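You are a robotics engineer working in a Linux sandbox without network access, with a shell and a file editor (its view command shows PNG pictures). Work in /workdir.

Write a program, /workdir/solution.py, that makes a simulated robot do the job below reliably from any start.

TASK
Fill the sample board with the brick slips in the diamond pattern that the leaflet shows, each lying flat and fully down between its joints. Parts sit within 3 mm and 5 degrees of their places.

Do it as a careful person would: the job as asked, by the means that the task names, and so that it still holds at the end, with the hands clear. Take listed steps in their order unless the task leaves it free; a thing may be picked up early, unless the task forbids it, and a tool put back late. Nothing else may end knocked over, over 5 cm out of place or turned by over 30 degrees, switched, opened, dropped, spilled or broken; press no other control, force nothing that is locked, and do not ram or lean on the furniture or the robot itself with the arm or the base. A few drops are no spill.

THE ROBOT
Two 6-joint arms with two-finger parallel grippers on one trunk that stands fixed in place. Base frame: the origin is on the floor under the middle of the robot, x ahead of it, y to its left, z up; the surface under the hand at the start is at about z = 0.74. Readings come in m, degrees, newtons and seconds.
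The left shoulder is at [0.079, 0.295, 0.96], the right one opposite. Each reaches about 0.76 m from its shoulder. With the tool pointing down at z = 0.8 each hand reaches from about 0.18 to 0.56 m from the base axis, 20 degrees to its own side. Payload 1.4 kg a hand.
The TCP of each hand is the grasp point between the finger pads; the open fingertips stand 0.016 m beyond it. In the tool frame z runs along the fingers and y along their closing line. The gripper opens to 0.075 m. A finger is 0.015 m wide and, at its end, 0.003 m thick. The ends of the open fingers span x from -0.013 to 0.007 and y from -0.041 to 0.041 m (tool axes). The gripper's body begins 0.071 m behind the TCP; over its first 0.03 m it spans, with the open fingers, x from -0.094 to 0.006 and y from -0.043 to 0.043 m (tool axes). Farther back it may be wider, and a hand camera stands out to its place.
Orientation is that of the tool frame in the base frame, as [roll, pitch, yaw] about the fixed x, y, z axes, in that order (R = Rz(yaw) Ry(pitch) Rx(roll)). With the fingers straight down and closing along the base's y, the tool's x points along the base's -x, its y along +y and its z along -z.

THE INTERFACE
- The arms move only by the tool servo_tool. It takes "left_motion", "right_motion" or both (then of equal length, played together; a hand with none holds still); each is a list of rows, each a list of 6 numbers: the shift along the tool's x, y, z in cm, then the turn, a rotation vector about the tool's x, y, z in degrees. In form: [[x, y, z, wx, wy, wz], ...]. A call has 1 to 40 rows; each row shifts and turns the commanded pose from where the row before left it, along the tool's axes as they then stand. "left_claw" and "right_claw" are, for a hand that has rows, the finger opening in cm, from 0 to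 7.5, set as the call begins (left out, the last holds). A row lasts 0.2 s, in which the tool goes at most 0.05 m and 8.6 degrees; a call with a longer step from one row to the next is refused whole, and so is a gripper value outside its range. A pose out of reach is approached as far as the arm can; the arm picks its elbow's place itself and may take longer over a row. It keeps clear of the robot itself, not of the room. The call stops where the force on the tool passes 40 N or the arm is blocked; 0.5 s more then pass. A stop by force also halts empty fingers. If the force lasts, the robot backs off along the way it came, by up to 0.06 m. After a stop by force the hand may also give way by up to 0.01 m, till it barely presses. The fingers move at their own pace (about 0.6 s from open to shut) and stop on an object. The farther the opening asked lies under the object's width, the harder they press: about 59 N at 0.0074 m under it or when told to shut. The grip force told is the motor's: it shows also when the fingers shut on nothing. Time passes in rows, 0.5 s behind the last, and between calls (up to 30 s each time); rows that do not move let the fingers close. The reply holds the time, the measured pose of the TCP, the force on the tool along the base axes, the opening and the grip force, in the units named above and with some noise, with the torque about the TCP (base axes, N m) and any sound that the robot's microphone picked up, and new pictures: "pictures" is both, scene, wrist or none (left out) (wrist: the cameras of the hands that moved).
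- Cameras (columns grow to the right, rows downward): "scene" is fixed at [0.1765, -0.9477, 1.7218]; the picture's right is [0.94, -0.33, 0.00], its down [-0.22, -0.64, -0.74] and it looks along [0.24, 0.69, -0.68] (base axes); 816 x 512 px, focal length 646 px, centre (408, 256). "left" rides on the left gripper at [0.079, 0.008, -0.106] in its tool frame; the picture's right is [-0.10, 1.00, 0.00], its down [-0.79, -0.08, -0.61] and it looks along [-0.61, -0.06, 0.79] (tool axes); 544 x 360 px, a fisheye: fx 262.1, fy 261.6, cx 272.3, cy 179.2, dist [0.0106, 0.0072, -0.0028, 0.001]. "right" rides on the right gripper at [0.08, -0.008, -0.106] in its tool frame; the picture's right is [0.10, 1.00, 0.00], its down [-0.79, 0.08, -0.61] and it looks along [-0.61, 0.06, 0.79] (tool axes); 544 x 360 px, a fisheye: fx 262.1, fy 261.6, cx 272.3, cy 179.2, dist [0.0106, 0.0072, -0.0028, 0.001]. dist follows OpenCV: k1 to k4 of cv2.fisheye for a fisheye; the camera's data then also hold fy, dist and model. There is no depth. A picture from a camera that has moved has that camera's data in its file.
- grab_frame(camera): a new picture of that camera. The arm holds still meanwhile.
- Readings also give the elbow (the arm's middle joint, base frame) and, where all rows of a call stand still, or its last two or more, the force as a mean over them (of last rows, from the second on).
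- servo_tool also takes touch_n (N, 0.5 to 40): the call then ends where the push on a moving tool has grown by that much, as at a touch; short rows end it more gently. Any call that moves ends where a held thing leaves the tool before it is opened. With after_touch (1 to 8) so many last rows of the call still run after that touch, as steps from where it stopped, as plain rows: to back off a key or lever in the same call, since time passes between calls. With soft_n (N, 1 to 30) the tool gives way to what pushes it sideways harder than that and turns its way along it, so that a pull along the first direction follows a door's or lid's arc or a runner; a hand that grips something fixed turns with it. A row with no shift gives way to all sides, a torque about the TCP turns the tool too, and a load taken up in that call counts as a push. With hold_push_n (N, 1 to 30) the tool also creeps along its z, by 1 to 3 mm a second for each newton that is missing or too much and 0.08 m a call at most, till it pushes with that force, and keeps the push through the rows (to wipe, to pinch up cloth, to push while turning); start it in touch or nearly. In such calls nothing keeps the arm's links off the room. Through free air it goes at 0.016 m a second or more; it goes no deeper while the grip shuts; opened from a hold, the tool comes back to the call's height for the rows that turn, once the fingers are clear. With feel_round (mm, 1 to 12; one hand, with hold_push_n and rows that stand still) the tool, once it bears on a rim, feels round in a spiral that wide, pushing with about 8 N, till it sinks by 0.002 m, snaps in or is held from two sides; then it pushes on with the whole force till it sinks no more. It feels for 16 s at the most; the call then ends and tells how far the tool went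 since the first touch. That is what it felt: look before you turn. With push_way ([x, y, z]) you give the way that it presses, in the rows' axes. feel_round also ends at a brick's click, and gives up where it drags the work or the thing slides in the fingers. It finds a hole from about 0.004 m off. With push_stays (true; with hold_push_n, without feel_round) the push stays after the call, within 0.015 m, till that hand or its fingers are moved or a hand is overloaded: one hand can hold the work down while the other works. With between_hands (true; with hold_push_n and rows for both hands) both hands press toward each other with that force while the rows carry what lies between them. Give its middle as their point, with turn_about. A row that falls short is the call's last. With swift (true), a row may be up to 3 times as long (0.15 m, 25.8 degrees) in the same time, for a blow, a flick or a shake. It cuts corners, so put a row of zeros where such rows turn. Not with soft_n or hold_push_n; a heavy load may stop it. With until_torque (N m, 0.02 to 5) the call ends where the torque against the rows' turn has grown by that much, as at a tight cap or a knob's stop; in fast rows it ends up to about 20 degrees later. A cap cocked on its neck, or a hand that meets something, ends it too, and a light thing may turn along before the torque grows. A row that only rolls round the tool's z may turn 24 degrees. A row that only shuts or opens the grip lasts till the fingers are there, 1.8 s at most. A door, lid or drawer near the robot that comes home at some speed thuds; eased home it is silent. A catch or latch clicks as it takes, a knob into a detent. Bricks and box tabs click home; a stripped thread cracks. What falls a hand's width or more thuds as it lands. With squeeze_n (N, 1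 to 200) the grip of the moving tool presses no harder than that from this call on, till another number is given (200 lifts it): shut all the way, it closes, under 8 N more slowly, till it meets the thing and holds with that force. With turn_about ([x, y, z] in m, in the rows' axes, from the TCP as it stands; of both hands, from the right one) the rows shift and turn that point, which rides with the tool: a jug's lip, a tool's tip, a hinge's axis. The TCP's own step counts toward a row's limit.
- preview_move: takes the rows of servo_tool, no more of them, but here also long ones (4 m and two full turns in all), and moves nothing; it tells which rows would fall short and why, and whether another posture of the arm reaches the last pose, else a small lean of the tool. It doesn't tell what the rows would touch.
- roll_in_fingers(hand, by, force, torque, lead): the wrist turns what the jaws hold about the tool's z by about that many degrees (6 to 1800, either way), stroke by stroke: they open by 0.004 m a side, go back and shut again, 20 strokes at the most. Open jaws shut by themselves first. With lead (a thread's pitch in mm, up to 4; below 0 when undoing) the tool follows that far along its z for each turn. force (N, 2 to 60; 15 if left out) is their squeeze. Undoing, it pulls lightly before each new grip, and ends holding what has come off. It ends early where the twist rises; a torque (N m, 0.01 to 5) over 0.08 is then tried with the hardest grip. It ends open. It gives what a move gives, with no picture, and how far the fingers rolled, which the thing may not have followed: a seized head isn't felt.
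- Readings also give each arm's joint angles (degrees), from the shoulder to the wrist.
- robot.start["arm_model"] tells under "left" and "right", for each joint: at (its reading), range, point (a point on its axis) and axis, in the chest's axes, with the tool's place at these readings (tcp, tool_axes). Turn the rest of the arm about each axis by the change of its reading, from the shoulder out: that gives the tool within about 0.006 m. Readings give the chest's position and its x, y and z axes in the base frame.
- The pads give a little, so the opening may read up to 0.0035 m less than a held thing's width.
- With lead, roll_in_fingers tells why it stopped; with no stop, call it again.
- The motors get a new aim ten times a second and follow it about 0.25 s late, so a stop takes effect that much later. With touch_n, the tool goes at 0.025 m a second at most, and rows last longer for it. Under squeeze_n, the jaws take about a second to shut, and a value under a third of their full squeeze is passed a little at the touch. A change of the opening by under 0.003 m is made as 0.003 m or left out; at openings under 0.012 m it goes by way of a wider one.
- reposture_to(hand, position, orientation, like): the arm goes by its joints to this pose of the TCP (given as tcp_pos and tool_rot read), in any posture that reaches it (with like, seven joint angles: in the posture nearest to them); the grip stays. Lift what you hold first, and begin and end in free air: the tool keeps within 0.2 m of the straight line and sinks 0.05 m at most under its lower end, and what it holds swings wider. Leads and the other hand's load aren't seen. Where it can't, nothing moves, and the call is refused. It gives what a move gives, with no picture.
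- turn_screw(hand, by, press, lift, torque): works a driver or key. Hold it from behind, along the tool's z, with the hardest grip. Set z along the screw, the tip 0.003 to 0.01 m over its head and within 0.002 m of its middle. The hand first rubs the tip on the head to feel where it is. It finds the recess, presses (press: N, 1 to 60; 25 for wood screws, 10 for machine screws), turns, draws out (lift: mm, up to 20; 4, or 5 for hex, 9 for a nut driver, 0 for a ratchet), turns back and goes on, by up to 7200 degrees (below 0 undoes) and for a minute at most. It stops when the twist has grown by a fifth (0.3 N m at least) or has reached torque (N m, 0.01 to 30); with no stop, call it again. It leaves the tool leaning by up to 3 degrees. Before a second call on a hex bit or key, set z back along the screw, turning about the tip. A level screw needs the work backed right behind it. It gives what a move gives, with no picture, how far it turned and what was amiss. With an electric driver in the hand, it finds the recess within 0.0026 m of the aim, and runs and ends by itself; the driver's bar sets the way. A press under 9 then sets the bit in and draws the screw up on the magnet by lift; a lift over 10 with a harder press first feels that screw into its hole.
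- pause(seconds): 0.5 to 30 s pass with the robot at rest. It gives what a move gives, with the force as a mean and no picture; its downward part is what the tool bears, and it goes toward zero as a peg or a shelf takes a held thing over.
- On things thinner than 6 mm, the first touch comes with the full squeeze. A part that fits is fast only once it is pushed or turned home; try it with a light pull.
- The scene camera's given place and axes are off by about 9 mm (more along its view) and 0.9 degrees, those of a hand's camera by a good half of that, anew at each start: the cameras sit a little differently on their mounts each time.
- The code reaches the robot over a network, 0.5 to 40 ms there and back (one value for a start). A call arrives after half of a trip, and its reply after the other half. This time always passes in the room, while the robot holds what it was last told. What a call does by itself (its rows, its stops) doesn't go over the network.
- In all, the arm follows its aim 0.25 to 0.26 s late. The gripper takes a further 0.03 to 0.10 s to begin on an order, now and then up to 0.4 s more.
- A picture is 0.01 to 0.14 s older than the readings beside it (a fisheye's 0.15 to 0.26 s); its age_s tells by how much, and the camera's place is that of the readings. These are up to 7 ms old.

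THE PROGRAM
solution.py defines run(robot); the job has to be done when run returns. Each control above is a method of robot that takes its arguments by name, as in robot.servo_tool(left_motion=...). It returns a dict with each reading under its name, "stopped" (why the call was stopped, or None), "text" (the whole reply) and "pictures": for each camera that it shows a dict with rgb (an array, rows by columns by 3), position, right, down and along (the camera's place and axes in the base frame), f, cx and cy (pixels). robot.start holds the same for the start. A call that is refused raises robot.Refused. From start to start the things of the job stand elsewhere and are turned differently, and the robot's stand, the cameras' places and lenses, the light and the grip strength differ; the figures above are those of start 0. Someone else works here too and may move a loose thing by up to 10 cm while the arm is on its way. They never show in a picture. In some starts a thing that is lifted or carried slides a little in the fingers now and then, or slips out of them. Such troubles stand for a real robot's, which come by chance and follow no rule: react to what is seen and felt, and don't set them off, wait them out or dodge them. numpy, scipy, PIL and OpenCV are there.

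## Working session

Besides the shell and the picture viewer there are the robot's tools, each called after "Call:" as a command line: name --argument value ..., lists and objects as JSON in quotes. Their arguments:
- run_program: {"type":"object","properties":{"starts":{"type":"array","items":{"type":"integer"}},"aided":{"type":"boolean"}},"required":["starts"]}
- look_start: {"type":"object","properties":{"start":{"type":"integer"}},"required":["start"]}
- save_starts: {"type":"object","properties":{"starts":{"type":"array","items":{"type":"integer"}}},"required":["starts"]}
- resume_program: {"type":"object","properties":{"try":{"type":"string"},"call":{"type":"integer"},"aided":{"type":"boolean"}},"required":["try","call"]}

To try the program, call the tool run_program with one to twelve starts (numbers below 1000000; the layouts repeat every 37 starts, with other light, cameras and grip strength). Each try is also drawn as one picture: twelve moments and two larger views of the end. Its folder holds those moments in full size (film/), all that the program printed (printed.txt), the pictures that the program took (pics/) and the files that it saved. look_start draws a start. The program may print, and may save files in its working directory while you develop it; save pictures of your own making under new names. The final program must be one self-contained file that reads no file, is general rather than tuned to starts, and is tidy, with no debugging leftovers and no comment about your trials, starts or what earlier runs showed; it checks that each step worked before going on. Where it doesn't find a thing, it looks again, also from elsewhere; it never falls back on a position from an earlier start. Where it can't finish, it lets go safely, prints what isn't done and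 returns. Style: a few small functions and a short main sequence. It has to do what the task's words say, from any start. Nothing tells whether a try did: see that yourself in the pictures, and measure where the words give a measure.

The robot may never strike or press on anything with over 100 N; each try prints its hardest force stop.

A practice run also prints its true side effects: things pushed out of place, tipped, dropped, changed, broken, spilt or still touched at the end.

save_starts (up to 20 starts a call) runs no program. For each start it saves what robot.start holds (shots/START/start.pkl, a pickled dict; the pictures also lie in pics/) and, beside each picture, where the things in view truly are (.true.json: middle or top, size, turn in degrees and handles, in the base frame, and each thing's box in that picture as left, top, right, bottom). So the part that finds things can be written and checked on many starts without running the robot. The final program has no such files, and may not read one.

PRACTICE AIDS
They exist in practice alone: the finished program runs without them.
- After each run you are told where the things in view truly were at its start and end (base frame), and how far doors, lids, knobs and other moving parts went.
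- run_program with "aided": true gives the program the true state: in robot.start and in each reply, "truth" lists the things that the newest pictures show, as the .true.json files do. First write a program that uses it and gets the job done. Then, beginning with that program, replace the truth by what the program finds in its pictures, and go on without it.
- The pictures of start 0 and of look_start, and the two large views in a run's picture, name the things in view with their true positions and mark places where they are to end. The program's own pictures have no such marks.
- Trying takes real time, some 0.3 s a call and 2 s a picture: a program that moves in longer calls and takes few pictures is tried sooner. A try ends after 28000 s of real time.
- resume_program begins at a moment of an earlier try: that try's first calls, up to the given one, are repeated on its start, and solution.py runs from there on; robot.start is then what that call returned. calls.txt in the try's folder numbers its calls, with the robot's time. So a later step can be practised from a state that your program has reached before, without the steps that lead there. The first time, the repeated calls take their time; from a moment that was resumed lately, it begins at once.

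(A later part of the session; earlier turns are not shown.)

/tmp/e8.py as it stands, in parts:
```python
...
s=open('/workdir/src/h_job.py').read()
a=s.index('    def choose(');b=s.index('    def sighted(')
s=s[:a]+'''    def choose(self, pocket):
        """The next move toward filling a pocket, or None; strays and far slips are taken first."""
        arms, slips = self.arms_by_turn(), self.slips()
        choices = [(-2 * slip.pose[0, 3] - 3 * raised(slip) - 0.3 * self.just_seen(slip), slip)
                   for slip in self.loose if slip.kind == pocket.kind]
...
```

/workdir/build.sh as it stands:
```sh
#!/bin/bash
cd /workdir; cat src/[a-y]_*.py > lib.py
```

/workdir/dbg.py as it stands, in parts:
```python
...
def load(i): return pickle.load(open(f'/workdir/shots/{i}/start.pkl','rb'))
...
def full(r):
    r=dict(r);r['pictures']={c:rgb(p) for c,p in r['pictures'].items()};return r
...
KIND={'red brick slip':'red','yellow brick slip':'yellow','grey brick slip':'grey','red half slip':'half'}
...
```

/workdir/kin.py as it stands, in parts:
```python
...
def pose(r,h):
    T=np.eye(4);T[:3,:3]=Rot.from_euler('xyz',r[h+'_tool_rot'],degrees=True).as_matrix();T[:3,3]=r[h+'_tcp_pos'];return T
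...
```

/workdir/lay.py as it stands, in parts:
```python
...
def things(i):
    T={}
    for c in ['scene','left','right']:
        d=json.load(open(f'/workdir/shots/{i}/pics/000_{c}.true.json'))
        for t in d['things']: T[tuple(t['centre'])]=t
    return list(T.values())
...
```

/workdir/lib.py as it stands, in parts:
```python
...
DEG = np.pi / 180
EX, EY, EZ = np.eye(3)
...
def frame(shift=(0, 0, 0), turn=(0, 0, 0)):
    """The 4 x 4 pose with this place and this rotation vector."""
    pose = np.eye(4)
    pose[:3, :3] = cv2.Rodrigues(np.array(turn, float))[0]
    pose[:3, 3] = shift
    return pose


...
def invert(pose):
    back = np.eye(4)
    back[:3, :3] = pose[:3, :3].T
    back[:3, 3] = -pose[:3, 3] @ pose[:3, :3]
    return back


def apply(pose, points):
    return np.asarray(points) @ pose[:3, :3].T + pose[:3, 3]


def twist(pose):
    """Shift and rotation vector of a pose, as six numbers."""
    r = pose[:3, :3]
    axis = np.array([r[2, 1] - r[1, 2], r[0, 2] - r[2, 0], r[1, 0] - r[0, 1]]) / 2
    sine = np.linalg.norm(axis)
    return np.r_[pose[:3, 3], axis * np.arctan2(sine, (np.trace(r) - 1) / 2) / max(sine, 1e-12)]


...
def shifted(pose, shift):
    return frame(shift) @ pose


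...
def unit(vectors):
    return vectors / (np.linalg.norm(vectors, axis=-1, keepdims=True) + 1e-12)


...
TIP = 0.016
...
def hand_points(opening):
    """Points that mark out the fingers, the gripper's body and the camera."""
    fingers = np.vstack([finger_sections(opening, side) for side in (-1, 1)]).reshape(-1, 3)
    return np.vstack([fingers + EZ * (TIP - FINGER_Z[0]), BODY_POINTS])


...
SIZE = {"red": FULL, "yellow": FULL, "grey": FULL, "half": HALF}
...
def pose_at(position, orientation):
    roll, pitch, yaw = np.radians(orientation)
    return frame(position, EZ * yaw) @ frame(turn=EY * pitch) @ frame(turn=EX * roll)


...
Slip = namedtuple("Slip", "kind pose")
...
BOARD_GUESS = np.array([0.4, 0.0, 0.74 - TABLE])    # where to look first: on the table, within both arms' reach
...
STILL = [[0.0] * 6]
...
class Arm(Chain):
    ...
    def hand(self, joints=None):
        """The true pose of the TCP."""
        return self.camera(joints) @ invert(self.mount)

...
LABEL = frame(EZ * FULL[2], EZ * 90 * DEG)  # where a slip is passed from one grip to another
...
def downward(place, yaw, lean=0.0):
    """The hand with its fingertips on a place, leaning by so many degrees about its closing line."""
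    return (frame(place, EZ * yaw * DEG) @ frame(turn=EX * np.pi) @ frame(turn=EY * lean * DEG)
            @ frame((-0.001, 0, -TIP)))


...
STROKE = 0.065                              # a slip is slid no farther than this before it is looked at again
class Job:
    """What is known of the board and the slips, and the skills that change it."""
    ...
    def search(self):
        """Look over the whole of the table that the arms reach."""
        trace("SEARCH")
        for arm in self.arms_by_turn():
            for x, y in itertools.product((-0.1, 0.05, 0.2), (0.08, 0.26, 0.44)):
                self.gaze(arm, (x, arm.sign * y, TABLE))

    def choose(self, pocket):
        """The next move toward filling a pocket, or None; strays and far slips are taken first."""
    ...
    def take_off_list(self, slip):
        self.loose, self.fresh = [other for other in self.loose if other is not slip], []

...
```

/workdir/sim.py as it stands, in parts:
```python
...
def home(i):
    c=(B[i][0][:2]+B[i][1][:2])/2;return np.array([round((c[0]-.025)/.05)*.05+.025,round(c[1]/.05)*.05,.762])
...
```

```bash
cd /workdir && cat > an42.py <<'E'
from dbg import *
import lay,sim,re
np.set_printoptions(precision=0,suppress=True,linewidth=200)
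rows=[]
for i in range(20):
    h=sim.home(i)
    for t in lay.things(i):rows.append((i,KIND[t['name']],*(np.array(t['centre'][:2])-h[:2])*1e3,t['yaw'],*h[:2]*1e3))
import collections
for i in range(20):
    R=[r for r in rows if r[0]==i]
    print(i,R[0][-2:],'min x rel',sorted(round(r[2]) for r in R)[:5],'abs',sorted(round(r[2]+r[5]) for r in R)[:4],'max',sorted(round(r[2]) for r in R)[-3:], 'y',min(round(r[3]) for r in R),max(round(r[3]) for r in R))
im=np.full((700,1300,3),235,np.uint8)
for r in rows:
    cv2.circle(im,(int(650-r[3]*1.2),int(450-r[2]*1.2)),3,{'red':(0,0,200),'half':(200,0,200),'yellow':(0,180,220),'grey':(70,70,70)}[r[1]],-1)
for x in range(-200,350,50):cv2.line(im,(0,int(450-x*1.2)),(1300,int(450-x*1.2)),(200,200,200));cv2.putText(im,str(x),(630,int(450-x*1.2)),0,.5,(0,0,0))
for y in range(-500,550,100):cv2.line(im,(int(650-y*1.2),0),(int(650-y*1.2),700),(200,200,200));cv2.putText(im,str(y),(int(650-y*1.2),20),0,.5,(0,0,0))
cv2.imwrite('v/a.png',im)
E
python an42.py
cat > an43.py <<'E'
from dbg import *
import re
np.set_printoptions(precision=1,suppress=True,linewidth=200)
O=pickle.load(open('runs/036_start23/log.pkl','rb'))
def down(p,yaw,lean=0,tilt=0): return frame(p,EZ*yaw*DEG)@frame(turn=EX*(180+tilt)*DEG)@frame(turn=EY*lean*DEG)
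D=[]
for h,P,k,t in O:
    if h!='left':continue
    if k is None:D.append((P[-1],None))
    elif k>=1 and 'body' in t:D.append((P[k-1],P[k]))
O2=pickle.load(open('runs/006_start19/log.pkl','rb'))
xs=.26-.004*np.arange(34)
for (y,z,yaw,lean,tilt),t in O2.items():
    m=re.search(r'rows? (\d+)',t)
    if not m:D.append((down([xs[-1],y,z],yaw,lean,tilt),None));continue
    k=int(m.group(1))-3
    if k>=1 and 'body' in t:D.append((down([xs[k-1],y,z],yaw,lean,tilt),down([xs[k],y,z],yaw,lean,tilt)))
H=hand_points(.075)
for ok,bad in D:
    p=apply(ok,H);g=np.max([p[:,0]-.167,p[:,2]-.878,abs(p[:,1])-.432],0);j=g.argmin()
    print(ok[:3,3]*1e3,'x',ok[:3,0].round(2)*100,'free' if bad is None else '','gap',round(g[j]*1e3),'pt',H[j]*1e3,'at',p[j]*1e3)
E
python an43.py | cut -c1-170 | awk 'NR<=70 || NR%3==0'
```

```text
0 (np.float64(475.00000000000006), np.float64(50.0)) min x rel [-159, -155, -149, -143, -44] abs [316, 320, 326, 332] max [129, 140, 174] y -437 425
1 (np.float64(375.00000000000006), np.float64(-50.0)) min x rel [-147, -140, -135, -128, -43] abs [228, 235, 240, 247] max [190, 210, 211] y -432 436
2 (np.float64(375.00000000000006), np.float64(50.0)) min x rel [-153, -147, -142, -140, -54] abs [222, 228, 233, 235] max [133, 138, 200] y -431 417
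3 (np.float64(375.00000000000006), np.float64(50.0)) min x rel [-159, -153, -137, -123, -40] abs [216, 222, 238, 252] max [182, 202, 210] y -420 408
4 (np.float64(425.00000000000006), np.float64(0.0)) min x rel [-142, -141, -128, -118, -66] abs [283, 284, 297, 307] max [148, 174, 251] y -424 446
5 (np.float64(375.00000000000006), np.float64(-50.0)) min x rel [-159, -153, -146, -139, -45] abs [216, 222, 229, 236] max [158, 159, 161] y -439 420
6 (np.float64(375.00000000000006), np.float64(0.0)) min x rel [-147, -134, -131, -123, -38] abs [228, 241, 244, 252] max [147, 214, 229] y -424 436
7 (np.float64(325.00000000000006), np.float64(50.0)) min x rel [-143, -141, -127, -127, -45] abs [182, 184, 198, 198] max [147, 179, 218] y -410 424
8 (np.float64(375.00000000000006), np.float64(-100.0)) min x rel [-158, -146, -127, -115, -46] abs [217, 229, 248, 260] max [124, 129, 209] y -441 433
9 (np.float64(475.00000000000006), np.float64(0.0)) min x rel [-161, -150, -143, -133, -52] abs [314, 325, 332, 342] max [129, 132, 174] y -432 436
10 (np.float64(475.00000000000006), np.float64(50.0)) min x rel [-153, -145, -142, -113, -40] abs [322, 330, 333, 362] max [133, 164, 213] y -421 430
11 (np.float64(425.00000000000006), np.float64(-100.0)) min x rel [-150, -140, -127, -113, -40] abs [275, 285, 298, 312] max [150, 214, 254] y -447 397
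12 (np.float64(425.00000000000006), np.float64(100.0)) min x rel [-155, -128, -121, -117, -40] abs [270, 297, 304, 308] max [180, 187, 214] y -414 444
13 (np.float64(425.00000000000006), np.float64(-100.0)) min x rel [-161, -135, -132, -124, -43] abs [264, 290, 293, 301] max [178, 203, 212] y -424 416
14 (np.float64(375.00000000000006), np.float64(100.0)) min x rel [-147, -130, -124, -111, -36] abs [228, 245, 251, 264] max [147, 250, 260] y -423 430
15 (np.float64(425.00000000000006), np.float64(0.0)) min x rel [-100, -95, -77, -76, -20] abs [325, 330, 348, 349] max [226, 237, 250] y -435 431
16 (np.float64(425.00000000000006), np.float64(0.0)) min x rel [-159, -138, -136, -128, -41] abs [266, 287, 289, 297] max [152, 185, 193] y -424 409
17 (np.float64(425.00000000000006), np.float64(50.0)) min x rel [-139, -138, -117, -112, -41] abs [286, 287, 308, 313] max [143, 151, 252] y -435 398
18 (np.float64(375.00000000000006), np.float64(-50.0)) min x rel [-156, -132, -126, -116, -51] abs [219, 243, 249, 259] max [130, 144, 178] y -418 407
19 (np.float64(325.00000000000006), np.float64(50.0)) min x rel [-142, -139, -135, -127, -47] abs [183, 186, 190, 198] max [137, 170, 187] y -445 414
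[226. 400. 765.] x [  0. 100.   0.]  gap -7 pt [-94. -66. -66.] at [160. 306. 831.]
[226. 420. 765.] x [  0. 100.   0.]  gap -7 pt [-94. -66. -66.] at [160. 326. 831.]
[170. 400. 765.] x [-100.    0.    0.]  gap -18 pt [ 67. -20. -95.] at [103. 380. 860.]
[170. 420. 765.] x [-100.    0.    0.]  gap -18 pt [ 67. -20. -95.] at [103. 400. 860.]
[170. 440. 765.] x [-100.    0.    0.]  gap -12 pt [ 67. -20. -95.] at [103. 420. 860.]
[170. 460. 765.] x [-100.    0.    0.]  gap -5 pt [  8.4 -62.5 -64. ] at [161.6 397.5 829. ]
[170. 480. 765.] x [-100.    0.    0.]  gap -5 pt [  8.4 -62.5 -64. ] at [161.6 417.5 829. ]
[110. 500. 765.] x [-100.    0.    0.] free gap 2 pt [-26. -66. -66.] at [136. 434. 831.]
[110. 520. 765.] x [-100.    0.    0.] free gap 22 pt [-60. -66. -66.] at [170. 454. 831.]
[110. 550. 765.] x [-100.    0.    0.] free gap 52 pt [-94. -66. -66.] at [204. 484. 831.]
[226. 400. 765.] x [  -0. -100.    0.]  gap -7 pt [  8.  66. -66.] at [160. 392. 831.]
[226. 420. 765.] x [  -0. -100.    0.]  gap -7 pt [  8.  66. -66.] at [160. 412. 831.]
[222. 440. 765.] x [  -0. -100.    0.]  gap 0 pt [  8.4  62.5 -64. ] at [159.5 431.6 829. ]
[118. 460. 765.] x [  -0. -100.    0.]  gap -18 pt [ 67. -20. -95.] at [138. 393. 860.]
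[110. 480. 765.] x [  -0. -100.    0.] free gap -18 pt [ 67. -20. -95.] at [130. 413. 860.]
[110. 500. 765.] x [  -0. -100.    0.] free gap -18 pt [107. -20. -95.] at [130. 393. 860.]
[110. 520. 765.] x [  -0. -100.    0.] free gap -18 pt [107. -20. -95.] at [130. 413. 860.]
[110. 550. 765.] x [  -0. -100.    0.] free gap 11 pt [107. -20. -95.] at [130. 443. 860.]
[206. 400. 765.] x [-71. -71.   0.]  gap -18 pt [ 67.  20. -95.] at [144.5 366.8 860. ]
[182. 420. 765.] x [-71. -71.   0.]  gap -18 pt [ 67. -20. -95.] at [148.8 358.5 860. ]
[162. 440. 765.] x [-71. -71.   0.]  gap -18 pt [ 67. -20. -95.] at [128.8 378.5 860. ]
[150. 460. 765.] x [-71. -71.   0.]  gap -18 pt [ 67. -20. -95.] at [116.8 398.5 860. ]
[122. 480. 765.] x [-71. -71.   0.]  gap -18 pt [107. -20. -95.] at [ 60.5 390.2 860. ]
[110. 500. 765.] x [-71. -71.   0.] free gap -18 pt [107. -20. -95.] at [ 48.5 410.2 860. ]
[110. 520. 765.] x [-71. -71.   0.] free gap -2 pt [107. -20. -95.] at [ 48.5 430.2 860. ]
[110. 550. 765.] x [-71. -71.   0.] free gap 28 pt [ 107.  -20. -135.] at [ 48.5 460.2 900. ]
[226. 400. 765.] x [ -0. -97.  26.]  gap -7 pt [  8.  66. -66.] at [160.  409.4 830.8]
[226. 420. 765.] x [ -0. -97.  26.]  gap -3 pt [  8.4  62.5 -64. ] at [163.5 428.5 829. ]
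[110. 440. 765.] x [ -0. -97.  26.] free gap -4 pt [ 67. -20. -95.] at [130.  399.9 874.1]
[110. 460. 765.] x [ -0. -97.  26.] free gap -4 pt [ 67. -20. -95.] at [130.  419.9 874.1]
[110. 480. 765.] x [ -0. -97.  26.] free gap 6 pt [107. -20. -95.] at [130.  401.2 884.5]
[110. 500. 765.] x [ -0. -97.  26.] free gap 6 pt [107. -20. -95.] at [130.  421.2 884.5]
[110. 520. 765.] x [ -0. -97.  26.] free gap 9 pt [107. -20. -95.] at [130.  441.2 884.5]
[110. 550. 765.] x [ -0. -97.  26.] free gap 39 pt [107. -20. -95.] at [130.  471.2 884.5]
[226. 400. 765.] x [ -0. -97. -26.]  gap -7 pt [-26.  66. -66.] at [160.  408.  835.5]
[226. 420. 765.] x [ -0. -97. -26.]  gap -7 pt [  8.  66. -66.] at [160.  395.2 826.7]
[226. 440. 765.] x [ -0. -97. -26.]  gap -7 pt [  8.  66. -66.] at [160.  415.2 826.7]
[186. 460. 765.] x [ -0. -97. -26.]  gap -6 pt [   8.   33. -101.] at [153.  426.1 860.5]
[186. 480. 765.] x [ -0. -97. -26.]  gap -1 pt [ 67.  20. -95.] at [166.  390.7 839.4]
[186. 500. 765.] x [ -0. -97. -26.]  gap -1 pt [ 67.  20. -95.] at [166.  410.7 839.4]
[186. 520. 765.] x [ -0. -97. -26.]  gap -1 pt [ 67.  20. -95.] at [166.  430.7 839.4]
[186. 550. 765.] x [ -0. -97. -26.]  gap -1 pt [ 107.   20. -135.] at [166.  411.7 867.7]
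[100. 495. 765.] x [-100.    0.    0.]  gap -3 pt [-60. -66. -66.] at [160. 429. 831.]
[130. 495. 765.] x [-100.    0.    0.]  gap -3 pt [-26. -66. -66.] at [156. 429. 831.]
[160. 495. 765.] x [-100.    0.    0.]  gap -3 pt [  8. -66. -66.] at [152. 429. 831.]
[180. 405. 765.] x [-100.    0.    0.] free gap -18 pt [ 67. -20. -95.] at [113. 385. 860.]
[100. 485. 765.] x [  -0. -100.    0.]  gap -18 pt [107. -20. -95.] at [120. 378. 860.]
[130. 440. 765.] x [  -0. -100.    0.]  gap -18 pt [ 67.  20. -95.] at [110. 373. 860.]
[160. 440. 765.] x [  -0. -100.    0.]  gap -18 pt [ 67.  20. -95.] at [140. 373. 860.]
[180. 440. 765.] x [  -0. -100.    0.]  gap -7 pt [ 67.  20. -95.] at [160. 373. 860.]
[100. 480. 765.] x [-71. -71.   0.]  gap -18 pt [107. -20. -95.] at [ 38.5 390.2 860. ]
[130. 475. 765.] x [-71. -71.   0.]  gap -18 pt [ 67. -20. -95.] at [ 96.8 413.5 860. ]
[160. 445. 765.] x [-71. -71.   0.]  gap -18 pt [ 67. -20. -95.] at [126.8 383.5 860. ]
[180. 425. 765.] x [-71. -71.   0.]  gap -18 pt [ 67. -20. -95.] at [146.8 363.5 860. ]
[100. 430. 765.] x [ -0. -97.  26.]  gap -13 pt [  6.8 -40.   16. ] at [140.  419.3 751.3]
[130. 430. 765.] x [ -0. -97.  26.]  gap -13 pt [ 6.8 40.  16. ] at [ 90.  419.3 751.3]
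[160. 430. 765.] x [ -0. -97.  26.]  gap -13 pt [ 6.8 40.  16. ] at [120.  419.3 751.3]
[180. 430. 765.] x [ -0. -97.  26.]  gap -13 pt [ 6.8 40.  16. ] at [140.  419.3 751.3]
[100. 565. 765.] x [ -0. -97. -26.]  gap -5 pt [ 107.  -20. -135.] at [120.  426.7 867.7]
[130. 565. 765.] x [ -0. -97. -26.]  gap -5 pt [ 107.  -20. -135.] at [150.  426.7 867.7]
[160. 565. 765.] x [ -0. -97. -26.]  gap -5 pt [ 107.   20. -135.] at [140.  426.7 867.7]
[180. 560. 765.] x [ -0. -97. -26.]  gap -7 pt [ 107.   20. -135.] at [160.  421.7 867.7]
[232.  50. 780.] x [  0.  50. -87.]  gap -1 pt [-60. -66. -66.] at [166.   77.2 865. ]
[232.  50. 780.] x [  0.  71. -71.]  gap -1 pt [-60. -66. -66.] at [166.   54.2 869.1]
[232.  50. 780.] x [  0.  87. -50.]  gap -1 pt [   8.  -66. -101.] at [166.  107.4 863.5]
[232.  50. 780.] x [  0.  97. -26.]  gap -1 pt [-94. -66. -66.] at [166.  -23.7 868.1]
[232.  50. 780.] x [  0. 100.   0.]  gap -1 pt [-94. -66. -66.] at [166. -44. 846.]
[232.  50. 780.] x [ 0. 97. 26.]  gap -1 pt [-94. -66. -66.] at [166.  -57.9 819.4]
[232.  50. 780.] x [-0. 87. 50.]  gap -1 pt [-94. -66. -66.] at [166.  -64.4 790.2]
[224.  50. 780.] x [-15.  50. -85.]  gap -3 pt [  8. -66. -66.] at [163.5 111.2 817.1]
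[220.  50. 780.] x [ -9.  87. -49.]  gap -3 pt [  8. -66. -66.] at [164.2  89.9 843.8]
[224.  50. 780.] x [ 4. 97. 25.]  gap -1 pt [-94. -66. -66.] at [165.8 -57.9 830.3]
[212.  50. 780.] x [-17.  87. -47.]  gap 1 pt [  8. -66. -66.] at [168.2  89.9 852.5]
[216.  50. 780.] x [ 9. 97. 24.]  gap 0 pt [-94. -66. -66.] at [167.5 -57.9 839.6]
[208.  50. 780.] x [-25.  87. -43.]  gap -2 pt [  6.8 -40.   16. ] at [164.7  47.9 785.1]
[232. 300. 780.] x [  0.  87. -50.]  gap -1 pt [   8.  -66. -101.] at [166.  357.4 863.5]
[232. 300. 780.] x [ 0. 97. 26.]  gap -1 pt [-94. -66. -66.] at [166.  192.1 819.4]
[232. 300. 780.] x [-0. 50. 87.]  gap -1 pt [-60. -66. -66.] at [166.  212.8 761. ]
[220. 300. 780.] x [  0. 100.   0.]  gap -1 pt [-94. -66. -66.] at [166.5 206.  856.5]
[228. 300. 780.] x [12. 71. 70.]  gap -7 pt [-94. -66. -66.] at [159.6 186.9 772. ]
[212. 300. 780.] x [-17.  87. -47.]  gap 1 pt [  8. -66. -66.] at [168.2 339.9 852.5]
[216. 300. 780.] x [ 9. 97. 24.]  gap 0 pt [-94. -66. -66.] at [167.5 192.1 839.6]
[228. 300. 780.] x [30. 50. 81.]  gap -18 pt [-94. -66. -66.] at [149.4 195.8 757.1]
[208. 300. 780.] x [-13.  97. -22.]  gap -2 pt [  6.8 -40.   16. ] at [164.8 302.4 785.1]
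[220. 300. 780.] x [25. 87. 43.]  gap 1 pt [-94. -66. -66.] at [167.9 185.6 821.8]
[244.  50. 775.] x [ 43.  75. -50.]  gap 1 pt [-94. -66. -66.] at [162.6  41.1 879.2]
[248.  50. 775.] x [ 25.  93. -26.]  gap -2 pt [-94. -66. -66.] at [165.2  -4.1 863.1]
[256.  50. 775.] x [22. 84. 50.]  gap -9 pt [ -94.  -66. -101.] at [158.1 -60.3 815.5]
[232.  50. 775.] x [-25.  93. -26.]  gap -8 pt [   8.  -66. -101.] at [159.5  65.6 870.5]
[224.  50. 775.] x [-22.  84.  50.]  gap 0 pt [  8. -66. -66.] at [167.    7.7 836.2]
[224.  50. 775.] x [-50.  87.   0.]  gap -8 pt [107. -20. -95.] at [153.2 132.7 870. ]
[192.  50. 775.] x [-84.  48.  26.]  gap -4 pt [  6.8 -40.   16. ] at [162.7  20.7 761.3]
[164.  50. 775.] x [-87.   0.  50.]  gap -17 pt [  6.8 -40.   16. ] at [150.1  10.  764.5]
[188.  50. 775.] x [-75. -43.  50.]  gap -11 pt [ 6.8 40.  16. ] at [156.   77.7 764.5]
[224.  50. 775.] x [-50. -87.   0.]  gap -8 pt [107.  20. -95.] at [153.2 -32.7 870. ]
[204.  50. 775.] x [-35. -61.  71.]  gap -6 pt [ 6.8 40.  16. ] at [161.3  56.  768.5]
[256. 300. 775.] x [25. 93. 26.]  gap -5 pt [ -94.  -66. -101.] at [162.  204.1 848.2]
[236. 300. 775.] x [-22.  84. -50.]  gap -10 pt [   8.  -66. -101.] at [157.4 338.4 858.5]
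[228. 300. 775.] x [-25.  93.  26.]  gap 0 pt [  8. -66. -66.] at [166.7 273.9 840.8]
[240. 300. 775.] x [-43.  75. -50.]  gap -14 pt [107. -20. -95.] at [152.6 411.4 803.8]
[220. 300. 775.] x [-48.  84.  26.]  gap 1 pt [  8. -66. -66.] at [167.5 258.9 840.8]
[204. 300. 775.] x [-87.  50.   0.]  gap -8 pt [ 67. -20. -95.] at [136.  316.2 870. ]
[180. 300. 775.] x [-61.  35.  71.]  gap -21 pt [  6.8 -40.   16. ] at [146.  273.4 768.5]
[164. 300. 775.] x [-87.   0.  50.]  gap -17 pt [  6.8 -40.   16. ] at [150.1 260.  764.5]
[192. 300. 775.] x [-84. -48.  26.]  gap -4 pt [ 6.8 40.  16. ] at [162.7 329.3 761.3]
[260. 300. 775.] x [-43. -75. -50.]  gap -4 pt [ 107.   20. -135.] at [162.6 171.3 838.4]
[216. 300. 775.] x [-48. -84.  26.]  gap -3 pt [  8.  66. -66.] at [163.5 341.1 840.8]
[232. 300. 775.] x [ -0. -87. -50.]  gap -1 pt [-26.  66. -66.] at [166.  289.5 845.2]
[232. 300. 775.] x [ -0. -97.  26.]  gap -1 pt [-94.  66. -66.] at [166.  407.9 814.4]
[248. 450. 775.] x [18. 68. 71.]  gap -18 pt [ -94.  -66. -101.] at [148.6 333.9 779.9]
[224. 450. 775.] x [-22.  84.  50.]  gap 0 pt [  8. -66. -66.] at [167.  407.7 836.2]
[228. 450. 775.] x [-48.  84. -26.]  gap 3 pt [ -26.  -66. -101.] at [170.3 417.9 879.3]
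[212. 450. 775.] x [-43.  75.  50.]  gap 1 pt [  8. -66. -66.] at [167.9 394.4 836.2]
[216. 450. 775.] x [-84.  48. -26.]  gap -8 pt [   8.  -66. -101.] at [153.7 409.8 870.5]
[188. 450. 775.] x [-75.  43.  50.]  gap -10 pt [  6.9 -40.2  14. ] at [156.6 421.6 766.3]
[196. 450. 775.] x [-97.   0. -26.]  gap -5 pt [   8.  -66. -101.] at [162.1 384.  870.5]
[164. 450. 775.] x [-87.   0.  50.]  gap -17 pt [  6.8 -40.   16. ] at [150.1 410.  764.5]
[144. 450. 775.] x [-75. -43.  50.]  gap -16 pt [  6.8 -37.1  16. ] at [150.5 410.9 764.5]
[148. 450. 775.] x [-50. -87.   0.]  gap -8 pt [ 67. -20. -95.] at [131.8 382.  870. ]
[232. 450. 775.] x [ -0. -87. -50.]  gap -1 pt [ -26.   66. -101.] at [166.  422.  875.5]
[128. 450. 775.] x [ -0. -97.  26.] free gap 6 pt [ 67. -20. -95.] at [148.  409.9 884.1]
[232.  50. 760.] x [  0. 100.   0.]  gap -1 pt [-94. -66. -66.] at [166. -44. 826.]
[216.  50. 840.] x [  0. 100.   0.]  gap -3 pt [  7.8 -53.6 -35. ] at [162.4  57.8 875. ]
[128.  50. 900.] x [  0. 100.   0.] free gap 6 pt [  6.8 -40.   16. ] at [ 88.   56.8 884. ]
[212.  50. 800.] x [  0. 100.   0.]  gap 0 pt [  8.1 -59.5 -50. ] at [167.5  58.1 863.7]
[212.  50. 860.] x [  0. 100.   0.]  gap 2 pt [  6.8 -40.   16. ] at [169.2  56.8 854.9]
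[200.  50. 760.] x [  0. 100.   0.]  gap -10 pt [  6.8 -40.   16. ] at [157.4  56.8 766.1]
```

View /workdir/v/a.png

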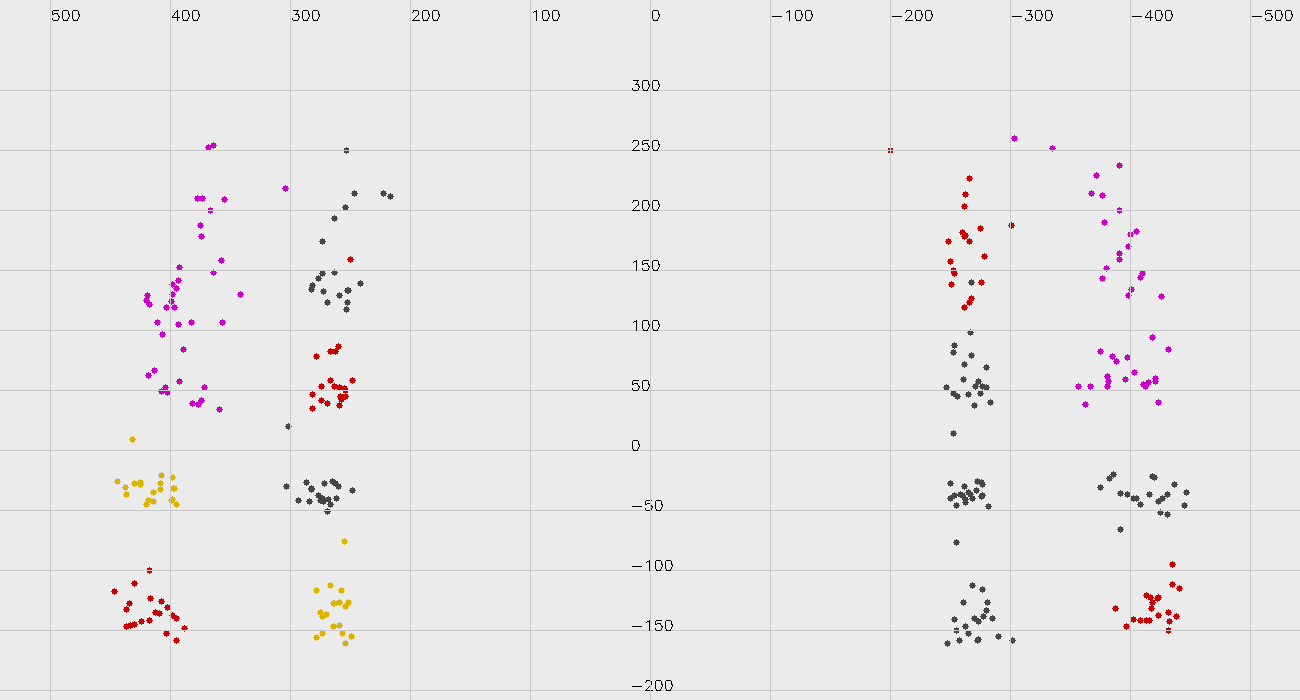

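```bash
cd /workdir && cat > sim2.py <<'E'
from dbg import *
import sys,time,lib
np.set_printoptions(precision=0,suppress=True,linewidth=200)
class R:pass
def sim(by,x,y,yaw,seed):
    rng=np.random.default_rng(seed);r=R();r.start=load(0);job=Job(r);pos=np.array([.325,by,.762])
    for a in job.arms:
        a.errors=np.r_[rng.normal(size=6)*np.radians([.7,.8,.8,2.5,2.5,2.5]),np.zeros(6),pos-BOARD_GUESS,0,0,0]
    kind='red' if abs(y)>.35 else 'yellow'
    job.loose=[Slip(kind,frame((x,y,-.012),EZ*yaw*DEG))]
    p=[p for p in job.pockets if p.kind==kind and p.course==4 and p.middle[1]*y>=-1e-9][0]
    for q in job.pockets:q.filled=q.course<4
    notes=[]
    for n in range(6):
        m=job.choose(p)
        if m is None:notes.append('FAIL');break
        job.take_off_list(m.slip);job.working=m.arm
        if isinstance(m,Slide):
            w=min(np.linalg.norm(m.way),STROKE)*unit(m.way)
            at=apply(invert(m.slip.pose),apply(m.hand,(0.001,0,TIP)));ah=unit(m.way)@m.slip.pose[:3,:3]
            room=((SIZE[kind]-np.sign(ah)*at)/(np.abs(ah)+1e-9))[:2].min()
            job.loose.append(Slip(m.slip.kind,shifted(m.slip.pose,w)));notes.append('s(way %s room %.0f lean %.0f)'%(w[:2]*1e3,room*1e3,np.degrees(np.arccos(-m.hand[2,2]))))
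        elif m.target is LABEL:job.loose.append(Slip(m.slip.kind,LABEL));notes.append('L')
        else:notes.append('pick lean %.0f'%np.degrees(np.arccos(-m.hand[2,2])));break
    else:notes.append('LOOP')
    return ' '.join(notes)
if __name__=='__main__':
    from multiprocessing import Pool
    rng=np.random.default_rng(int(sys.argv[1]));lo,hi=float(sys.argv[3]),float(sys.argv[4])
    jobs=[(float(rng.choice([-.1,-.05,0,.05,.1])),rng.uniform(lo,hi)-.325,rng.choice([-1,1])*(rng.choice([.265,.42])+rng.uniform(-.025,.025)),-90+rng.uniform(-20,20),int(rng.integers(1e6))) for _ in range(int(sys.argv[2]))]
    jobs.sort(key=lambda j:abs(j[0]+j[2]))
    with Pool(2) as P:
        for j,o in zip(jobs,P.starmap(sim,jobs,1)):print('board y %4.0f slip %3.0f %4.0f yaw %4.0f'%(j[0]*1e3,j[1]*1e3+325,(j[2]+j[0])*1e3,j[3]),o)
E
./build.sh; time python sim2.py 1 40 0.160 0.180
```

```text
board y  100 slip 170 -161 yaw  -86 s(way [ 46. -46.] room 42 lean 15) pick lean 8
board y  100 slip 177 -167 yaw -109 s(way [65.  0.] room 27 lean 25) pick lean 33
board y  100 slip 173 -181 yaw  -75 s(way [ 46. -46.] room 30 lean 25) s(way [50.  0.] room 39 lean 15) pick lean 24
board y -100 slip 166  189 yaw  -72 s(way [ 60. -25.] room 38 lean 15) pick lean 8
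board y   50 slip 168 -223 yaw  -92 FAIL
board y  -50 slip 173  228 yaw -109 s(way [60. 25.] room 39 lean 15) pick lean 0
board y   50 slip 172 -229 yaw  -78 s(way [ 60. -25.] room 39 lean 35) pick lean 0
board y   50 slip 180 -232 yaw  -86 s(way [ 46. -46.] room 37 lean 25) s(way [50.  0.] room 38 lean 15) pick lean 12
board y    0 slip 177  253 yaw  -76 FAIL
board y    0 slip 162 -254 yaw  -97 FAIL
board y    0 slip 162 -259 yaw  -81 FAIL
board y    0 slip 179 -275 yaw  -89 s(way [65.  0.] room 33 lean 25) pick lean 0
board y    0 slip 162  279 yaw  -85 s(way [46. 46.] room 33 lean 25) s(way [50.  0.] room 38 lean 15) pick lean 0
board y    0 slip 179  287 yaw  -98 s(way [60. 25.] room 29 lean 25) pick lean 0
board y -100 slip 164  295 yaw -100 s(way [46. 46.] room 38 lean 25) s(way [50.  0.] room 38 lean 15) pick lean 0
board y -100 slip 171  303 yaw  -71 s(way [65.  0.] room 39 lean 25) pick lean 0
board y -100 slip 165  306 yaw  -77 FAIL
board y  -50 slip 177 -309 yaw  -97 s(way [65.  0.] room 29 lean 25) pick lean 0
board y   50 slip 172  324 yaw  -90 FAIL
board y -100 slip 176  335 yaw -102 s(way [60. 25.] room 40 lean 25) pick lean 0
board y  100 slip 164 -335 yaw  -71 FAIL
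board y -100 slip 168  337 yaw -105 s(way [60. 25.] room 36 lean 25) pick lean 12
board y   50 slip 160  339 yaw  -99 FAIL
board y -100 slip 163 -350 yaw -100 s(way [ 46. -46.] room 28 lean 25) s(way [46. 19.] room 39 lean 15) pick lean 0
board y  -50 slip 177  363 yaw  -92 s(way [ 46. -46.] room 34 lean 25) pick lean 14
board y  -50 slip 166  371 yaw -104 s(way [60. 25.] room 32 lean 15) pick lean 8
board y   50 slip 160 -381 yaw  -77 s(way [ 60. -25.] room 40 lean 35) pick lean 12
board y    0 slip 170 -402 yaw  -90 s(way [46. 46.] room 21 lean 25) s(way [50.  0.] room 38 lean 15) pick lean 0
board y    0 slip 170  402 yaw  -77 FAIL
board y    0 slip 168 -405 yaw  -70 s(way [65.  0.] room 35 lean 15) pick lean 0
board y    0 slip 169  427 yaw  -78 s(way [65.  0.] room 38 lean 25) pick lean 0
board y    0 slip 177 -439 yaw  -91 s(way [60. 25.] room 31 lean 25) pick lean 0
board y    0 slip 169  440 yaw -109 s(way [60. 25.] room 33 lean 35) pick lean 8
board y   50 slip 167  464 yaw  -95 FAIL
board y   50 slip 161  468 yaw -108 FAIL
board y  -50 slip 171 -495 yaw -100 s(way [46. 46.] room 42 lean 25) s(way [50.  0.] room 38 lean 15) pick lean 0
board y -100 slip 167 -501 yaw -101 FAIL
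board y  100 slip 164  507 yaw  -76 s(way [ 46. -46.] room 36 lean 35) s(way [ 35. -35.] room 59 lean 15) pick lean 0
board y -100 slip 161 -533 yaw  -82 s(way [46. 46.] room 31 lean 35) s(way [ 35. -35.] room 50 lean 15) pick lean 0
board y  100 slip 171  534 yaw  -98 FAIL
real	2m27.506s
user	4m50.228s
sys	0m0.334s
```

```bash
cd /workdir && cat > exp/e6.py <<'E'
import pickle,re
def row(a,b): return (twist(invert(a)@b)*np.repeat([100,1/DEG],3)).tolist()
def run(robot):
    OUT=[];h='left'
    r=robot.reposture_to(hand=h,position=[.28,.3,.86],orientation=[180,0,180])
    robot.servo_tool(left_motion=STILL*5,left_claw=0)
    cur=pose_at([.28,.3,.86],[180,0,180])
    def limit(y,z,yaw,lean,roll):
        xs=.2-.002*np.arange(37);P=[downward((x,y,z),yaw,lean)@frame(turn=EZ*roll*DEG) for x in xs]
        Q=[cur,shifted(P[0],(.06,0,.03))]+P
        t=robot.preview_move(left_motion=[row(a,b) for a,b in zip(Q,Q[1:])])['text'];m=re.search(r'rows? (\d+)',t)
        k=int(m.group(1))-2 if m else None
        OUT.append((h,P,k,t))
        if not m:return '   ok'
        return ('%4.0f'%(xs[k-1]*1e3) if k>=1 else '   -')+('b' if 'body' in t else 'j' if 'joint' in t else '?')
    L=(0,15,25,35,45,55)
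    for z in(.745,.752,.76,.768,.776):print('y .3 yaw 180 z',z,*[limit(.3,z,180,l,0) for l in L])
    for y,yaw,roll in((.17,180,0),(.17,150,0),(.17,120,0),(.25,160,0),(.3,180,45),(.3,180,-45),(.3,180,90),(.3,150,0),(.3,210,0),(.4,180,0),(.4,220,0),(.4,220,-45)):print('y',y,'yaw',yaw,'roll',roll,*[limit(y,.757,yaw,l,roll) for l in L])
    pickle.dump(OUT,open('log.pkl','wb'))
E
cat lib.py exp/e6.py > solution.py
```

```text
(no output)
```

Call:
run_program --starts '[23]' --aided true

```text
start 23: the program ran to its end; ended at 4 s after 104 calls; force stops 0; side effects: none; picture: runs/037_start23/film.png
truly, at the start (base frame, m): red brick slip middle [0.571, -0.157, 0.75], turned -111.0 degrees; yellow brick slip middle [0.284, 0.448, 0.75], turned -93.0 degrees; red brick slip middle [0.204, -0.372, 0.75], turned -69.0 degrees; red half slip middle [0.514, -0.308, 0.75], turned -94.0 degrees; grey brick slip middle [0.281, 0.307, 0.75], turned -103.0 degrees; grey brick slip middle [0.276, -0.227, 0.75], turned -96.0 degrees; red half slip middle [0.388, 0.49, 0.75], turned -83.0 degrees; grey brick slip middle [0.287, -0.355, 0.75], turned -88.0 degrees; grey brick slip middle [0.42, -0.233, 0.75], turned -94.0 degrees; red half slip middle [0.36, -0.333, 0.75], turned -73.0 degrees; grey brick slip middle [0.557, 0.185, 0.75], turned -93.0 degrees; grey brick slip middle [0.187, -0.226, 0.75], turned -86.0 degrees; red half slip middle [0.48, 0.37, 0.75], turned -109.0 degrees; red brick slip middle [0.395, 0.332, 0.75], turned -81.0 degrees; yellow brick slip middle [0.178, 0.316, 0.75], turned -92.0 degrees; red brick slip middle [0.166, 0.483, 0.75], turned -105.0 degrees
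truly, at the end (base frame, m): red brick slip middle [0.571, -0.157, 0.75], turned -111.0 degrees; yellow brick slip middle [0.284, 0.448, 0.75], turned -93.0 degrees; red brick slip middle [0.204, -0.372, 0.75], turned -69.0 degrees; red half slip middle [0.514, -0.308, 0.75], turned -94.0 degrees; grey brick slip middle [0.281, 0.307, 0.75], turned -103.0 degrees; grey brick slip middle [0.276, -0.227, 0.75], turned -96.0 degrees; red half slip middle [0.388, 0.49, 0.75], turned -83.0 degrees; grey brick slip middle [0.287, -0.355, 0.75], turned -88.0 degrees; grey brick slip middle [0.42, -0.233, 0.75], turned -94.0 degrees; red half slip middle [0.36, -0.333, 0.75], turned -73.0 degrees; grey brick slip middle [0.557, 0.185, 0.75], turned -93.0 degrees; grey brick slip middle [0.187, -0.226, 0.75], turned -86.0 degrees; red half slip middle [0.48, 0.37, 0.75], turned -109.0 degrees; red brick slip middle [0.395, 0.332, 0.75], turned -81.0 degrees; yellow brick slip middle [0.178, 0.316, 0.75], turned -92.0 degrees; red brick slip middle [0.166, 0.483, 0.75], turned -105.0 degrees
y .3 yaw 180 z 0.745    -b  158b  144b  134b    ok    ok
y .3 yaw 180 z 0.752    -b  158b  148b  138b    ok    ok
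y .3 yaw 180 z 0.76  200b  170b  152b  144b  136b    ok
y .3 yaw 180 z 0.768  198b  178b  156b  150b  144b  132b
y .3 yaw 180 z 0.776    -b  180b  160b  156b  152b  144b
y 0.17 yaw 180 roll 0  168b  158b  150b  142b  132b    -j
y 0.17 yaw 150 roll 0  184b  166b  158b  150b  142b    -j
y 0.17 yaw 120 roll 0  196b  184b  178b    -?    -?    -j
y 0.25 yaw 160 roll 0  192b  162b  156b  146b  138b    ok
y 0.3 yaw 180 roll 45  190b  168b  156b  150b  140b  130b
y 0.3 yaw 180 roll -45  192b  168b  156b  150b  140b  130b
y 0.3 yaw 180 roll 90    -b  180b  164b  146b  140b  130b
y 0.3 yaw 150 roll 0  184b  166b  158b  150b  142b  134b
y 0.3 yaw 210 roll 0  190b  164b  158b  150b  142b  134b
y 0.4 yaw 180 roll 0  168b  158b  150b  142b  132b    ok
y 0.4 yaw 220 roll 0  188b  168b  160b  156b  148b    -j
y 0.4 yaw 220 roll -45    -b  186b  174b  154b  150b    -j
```

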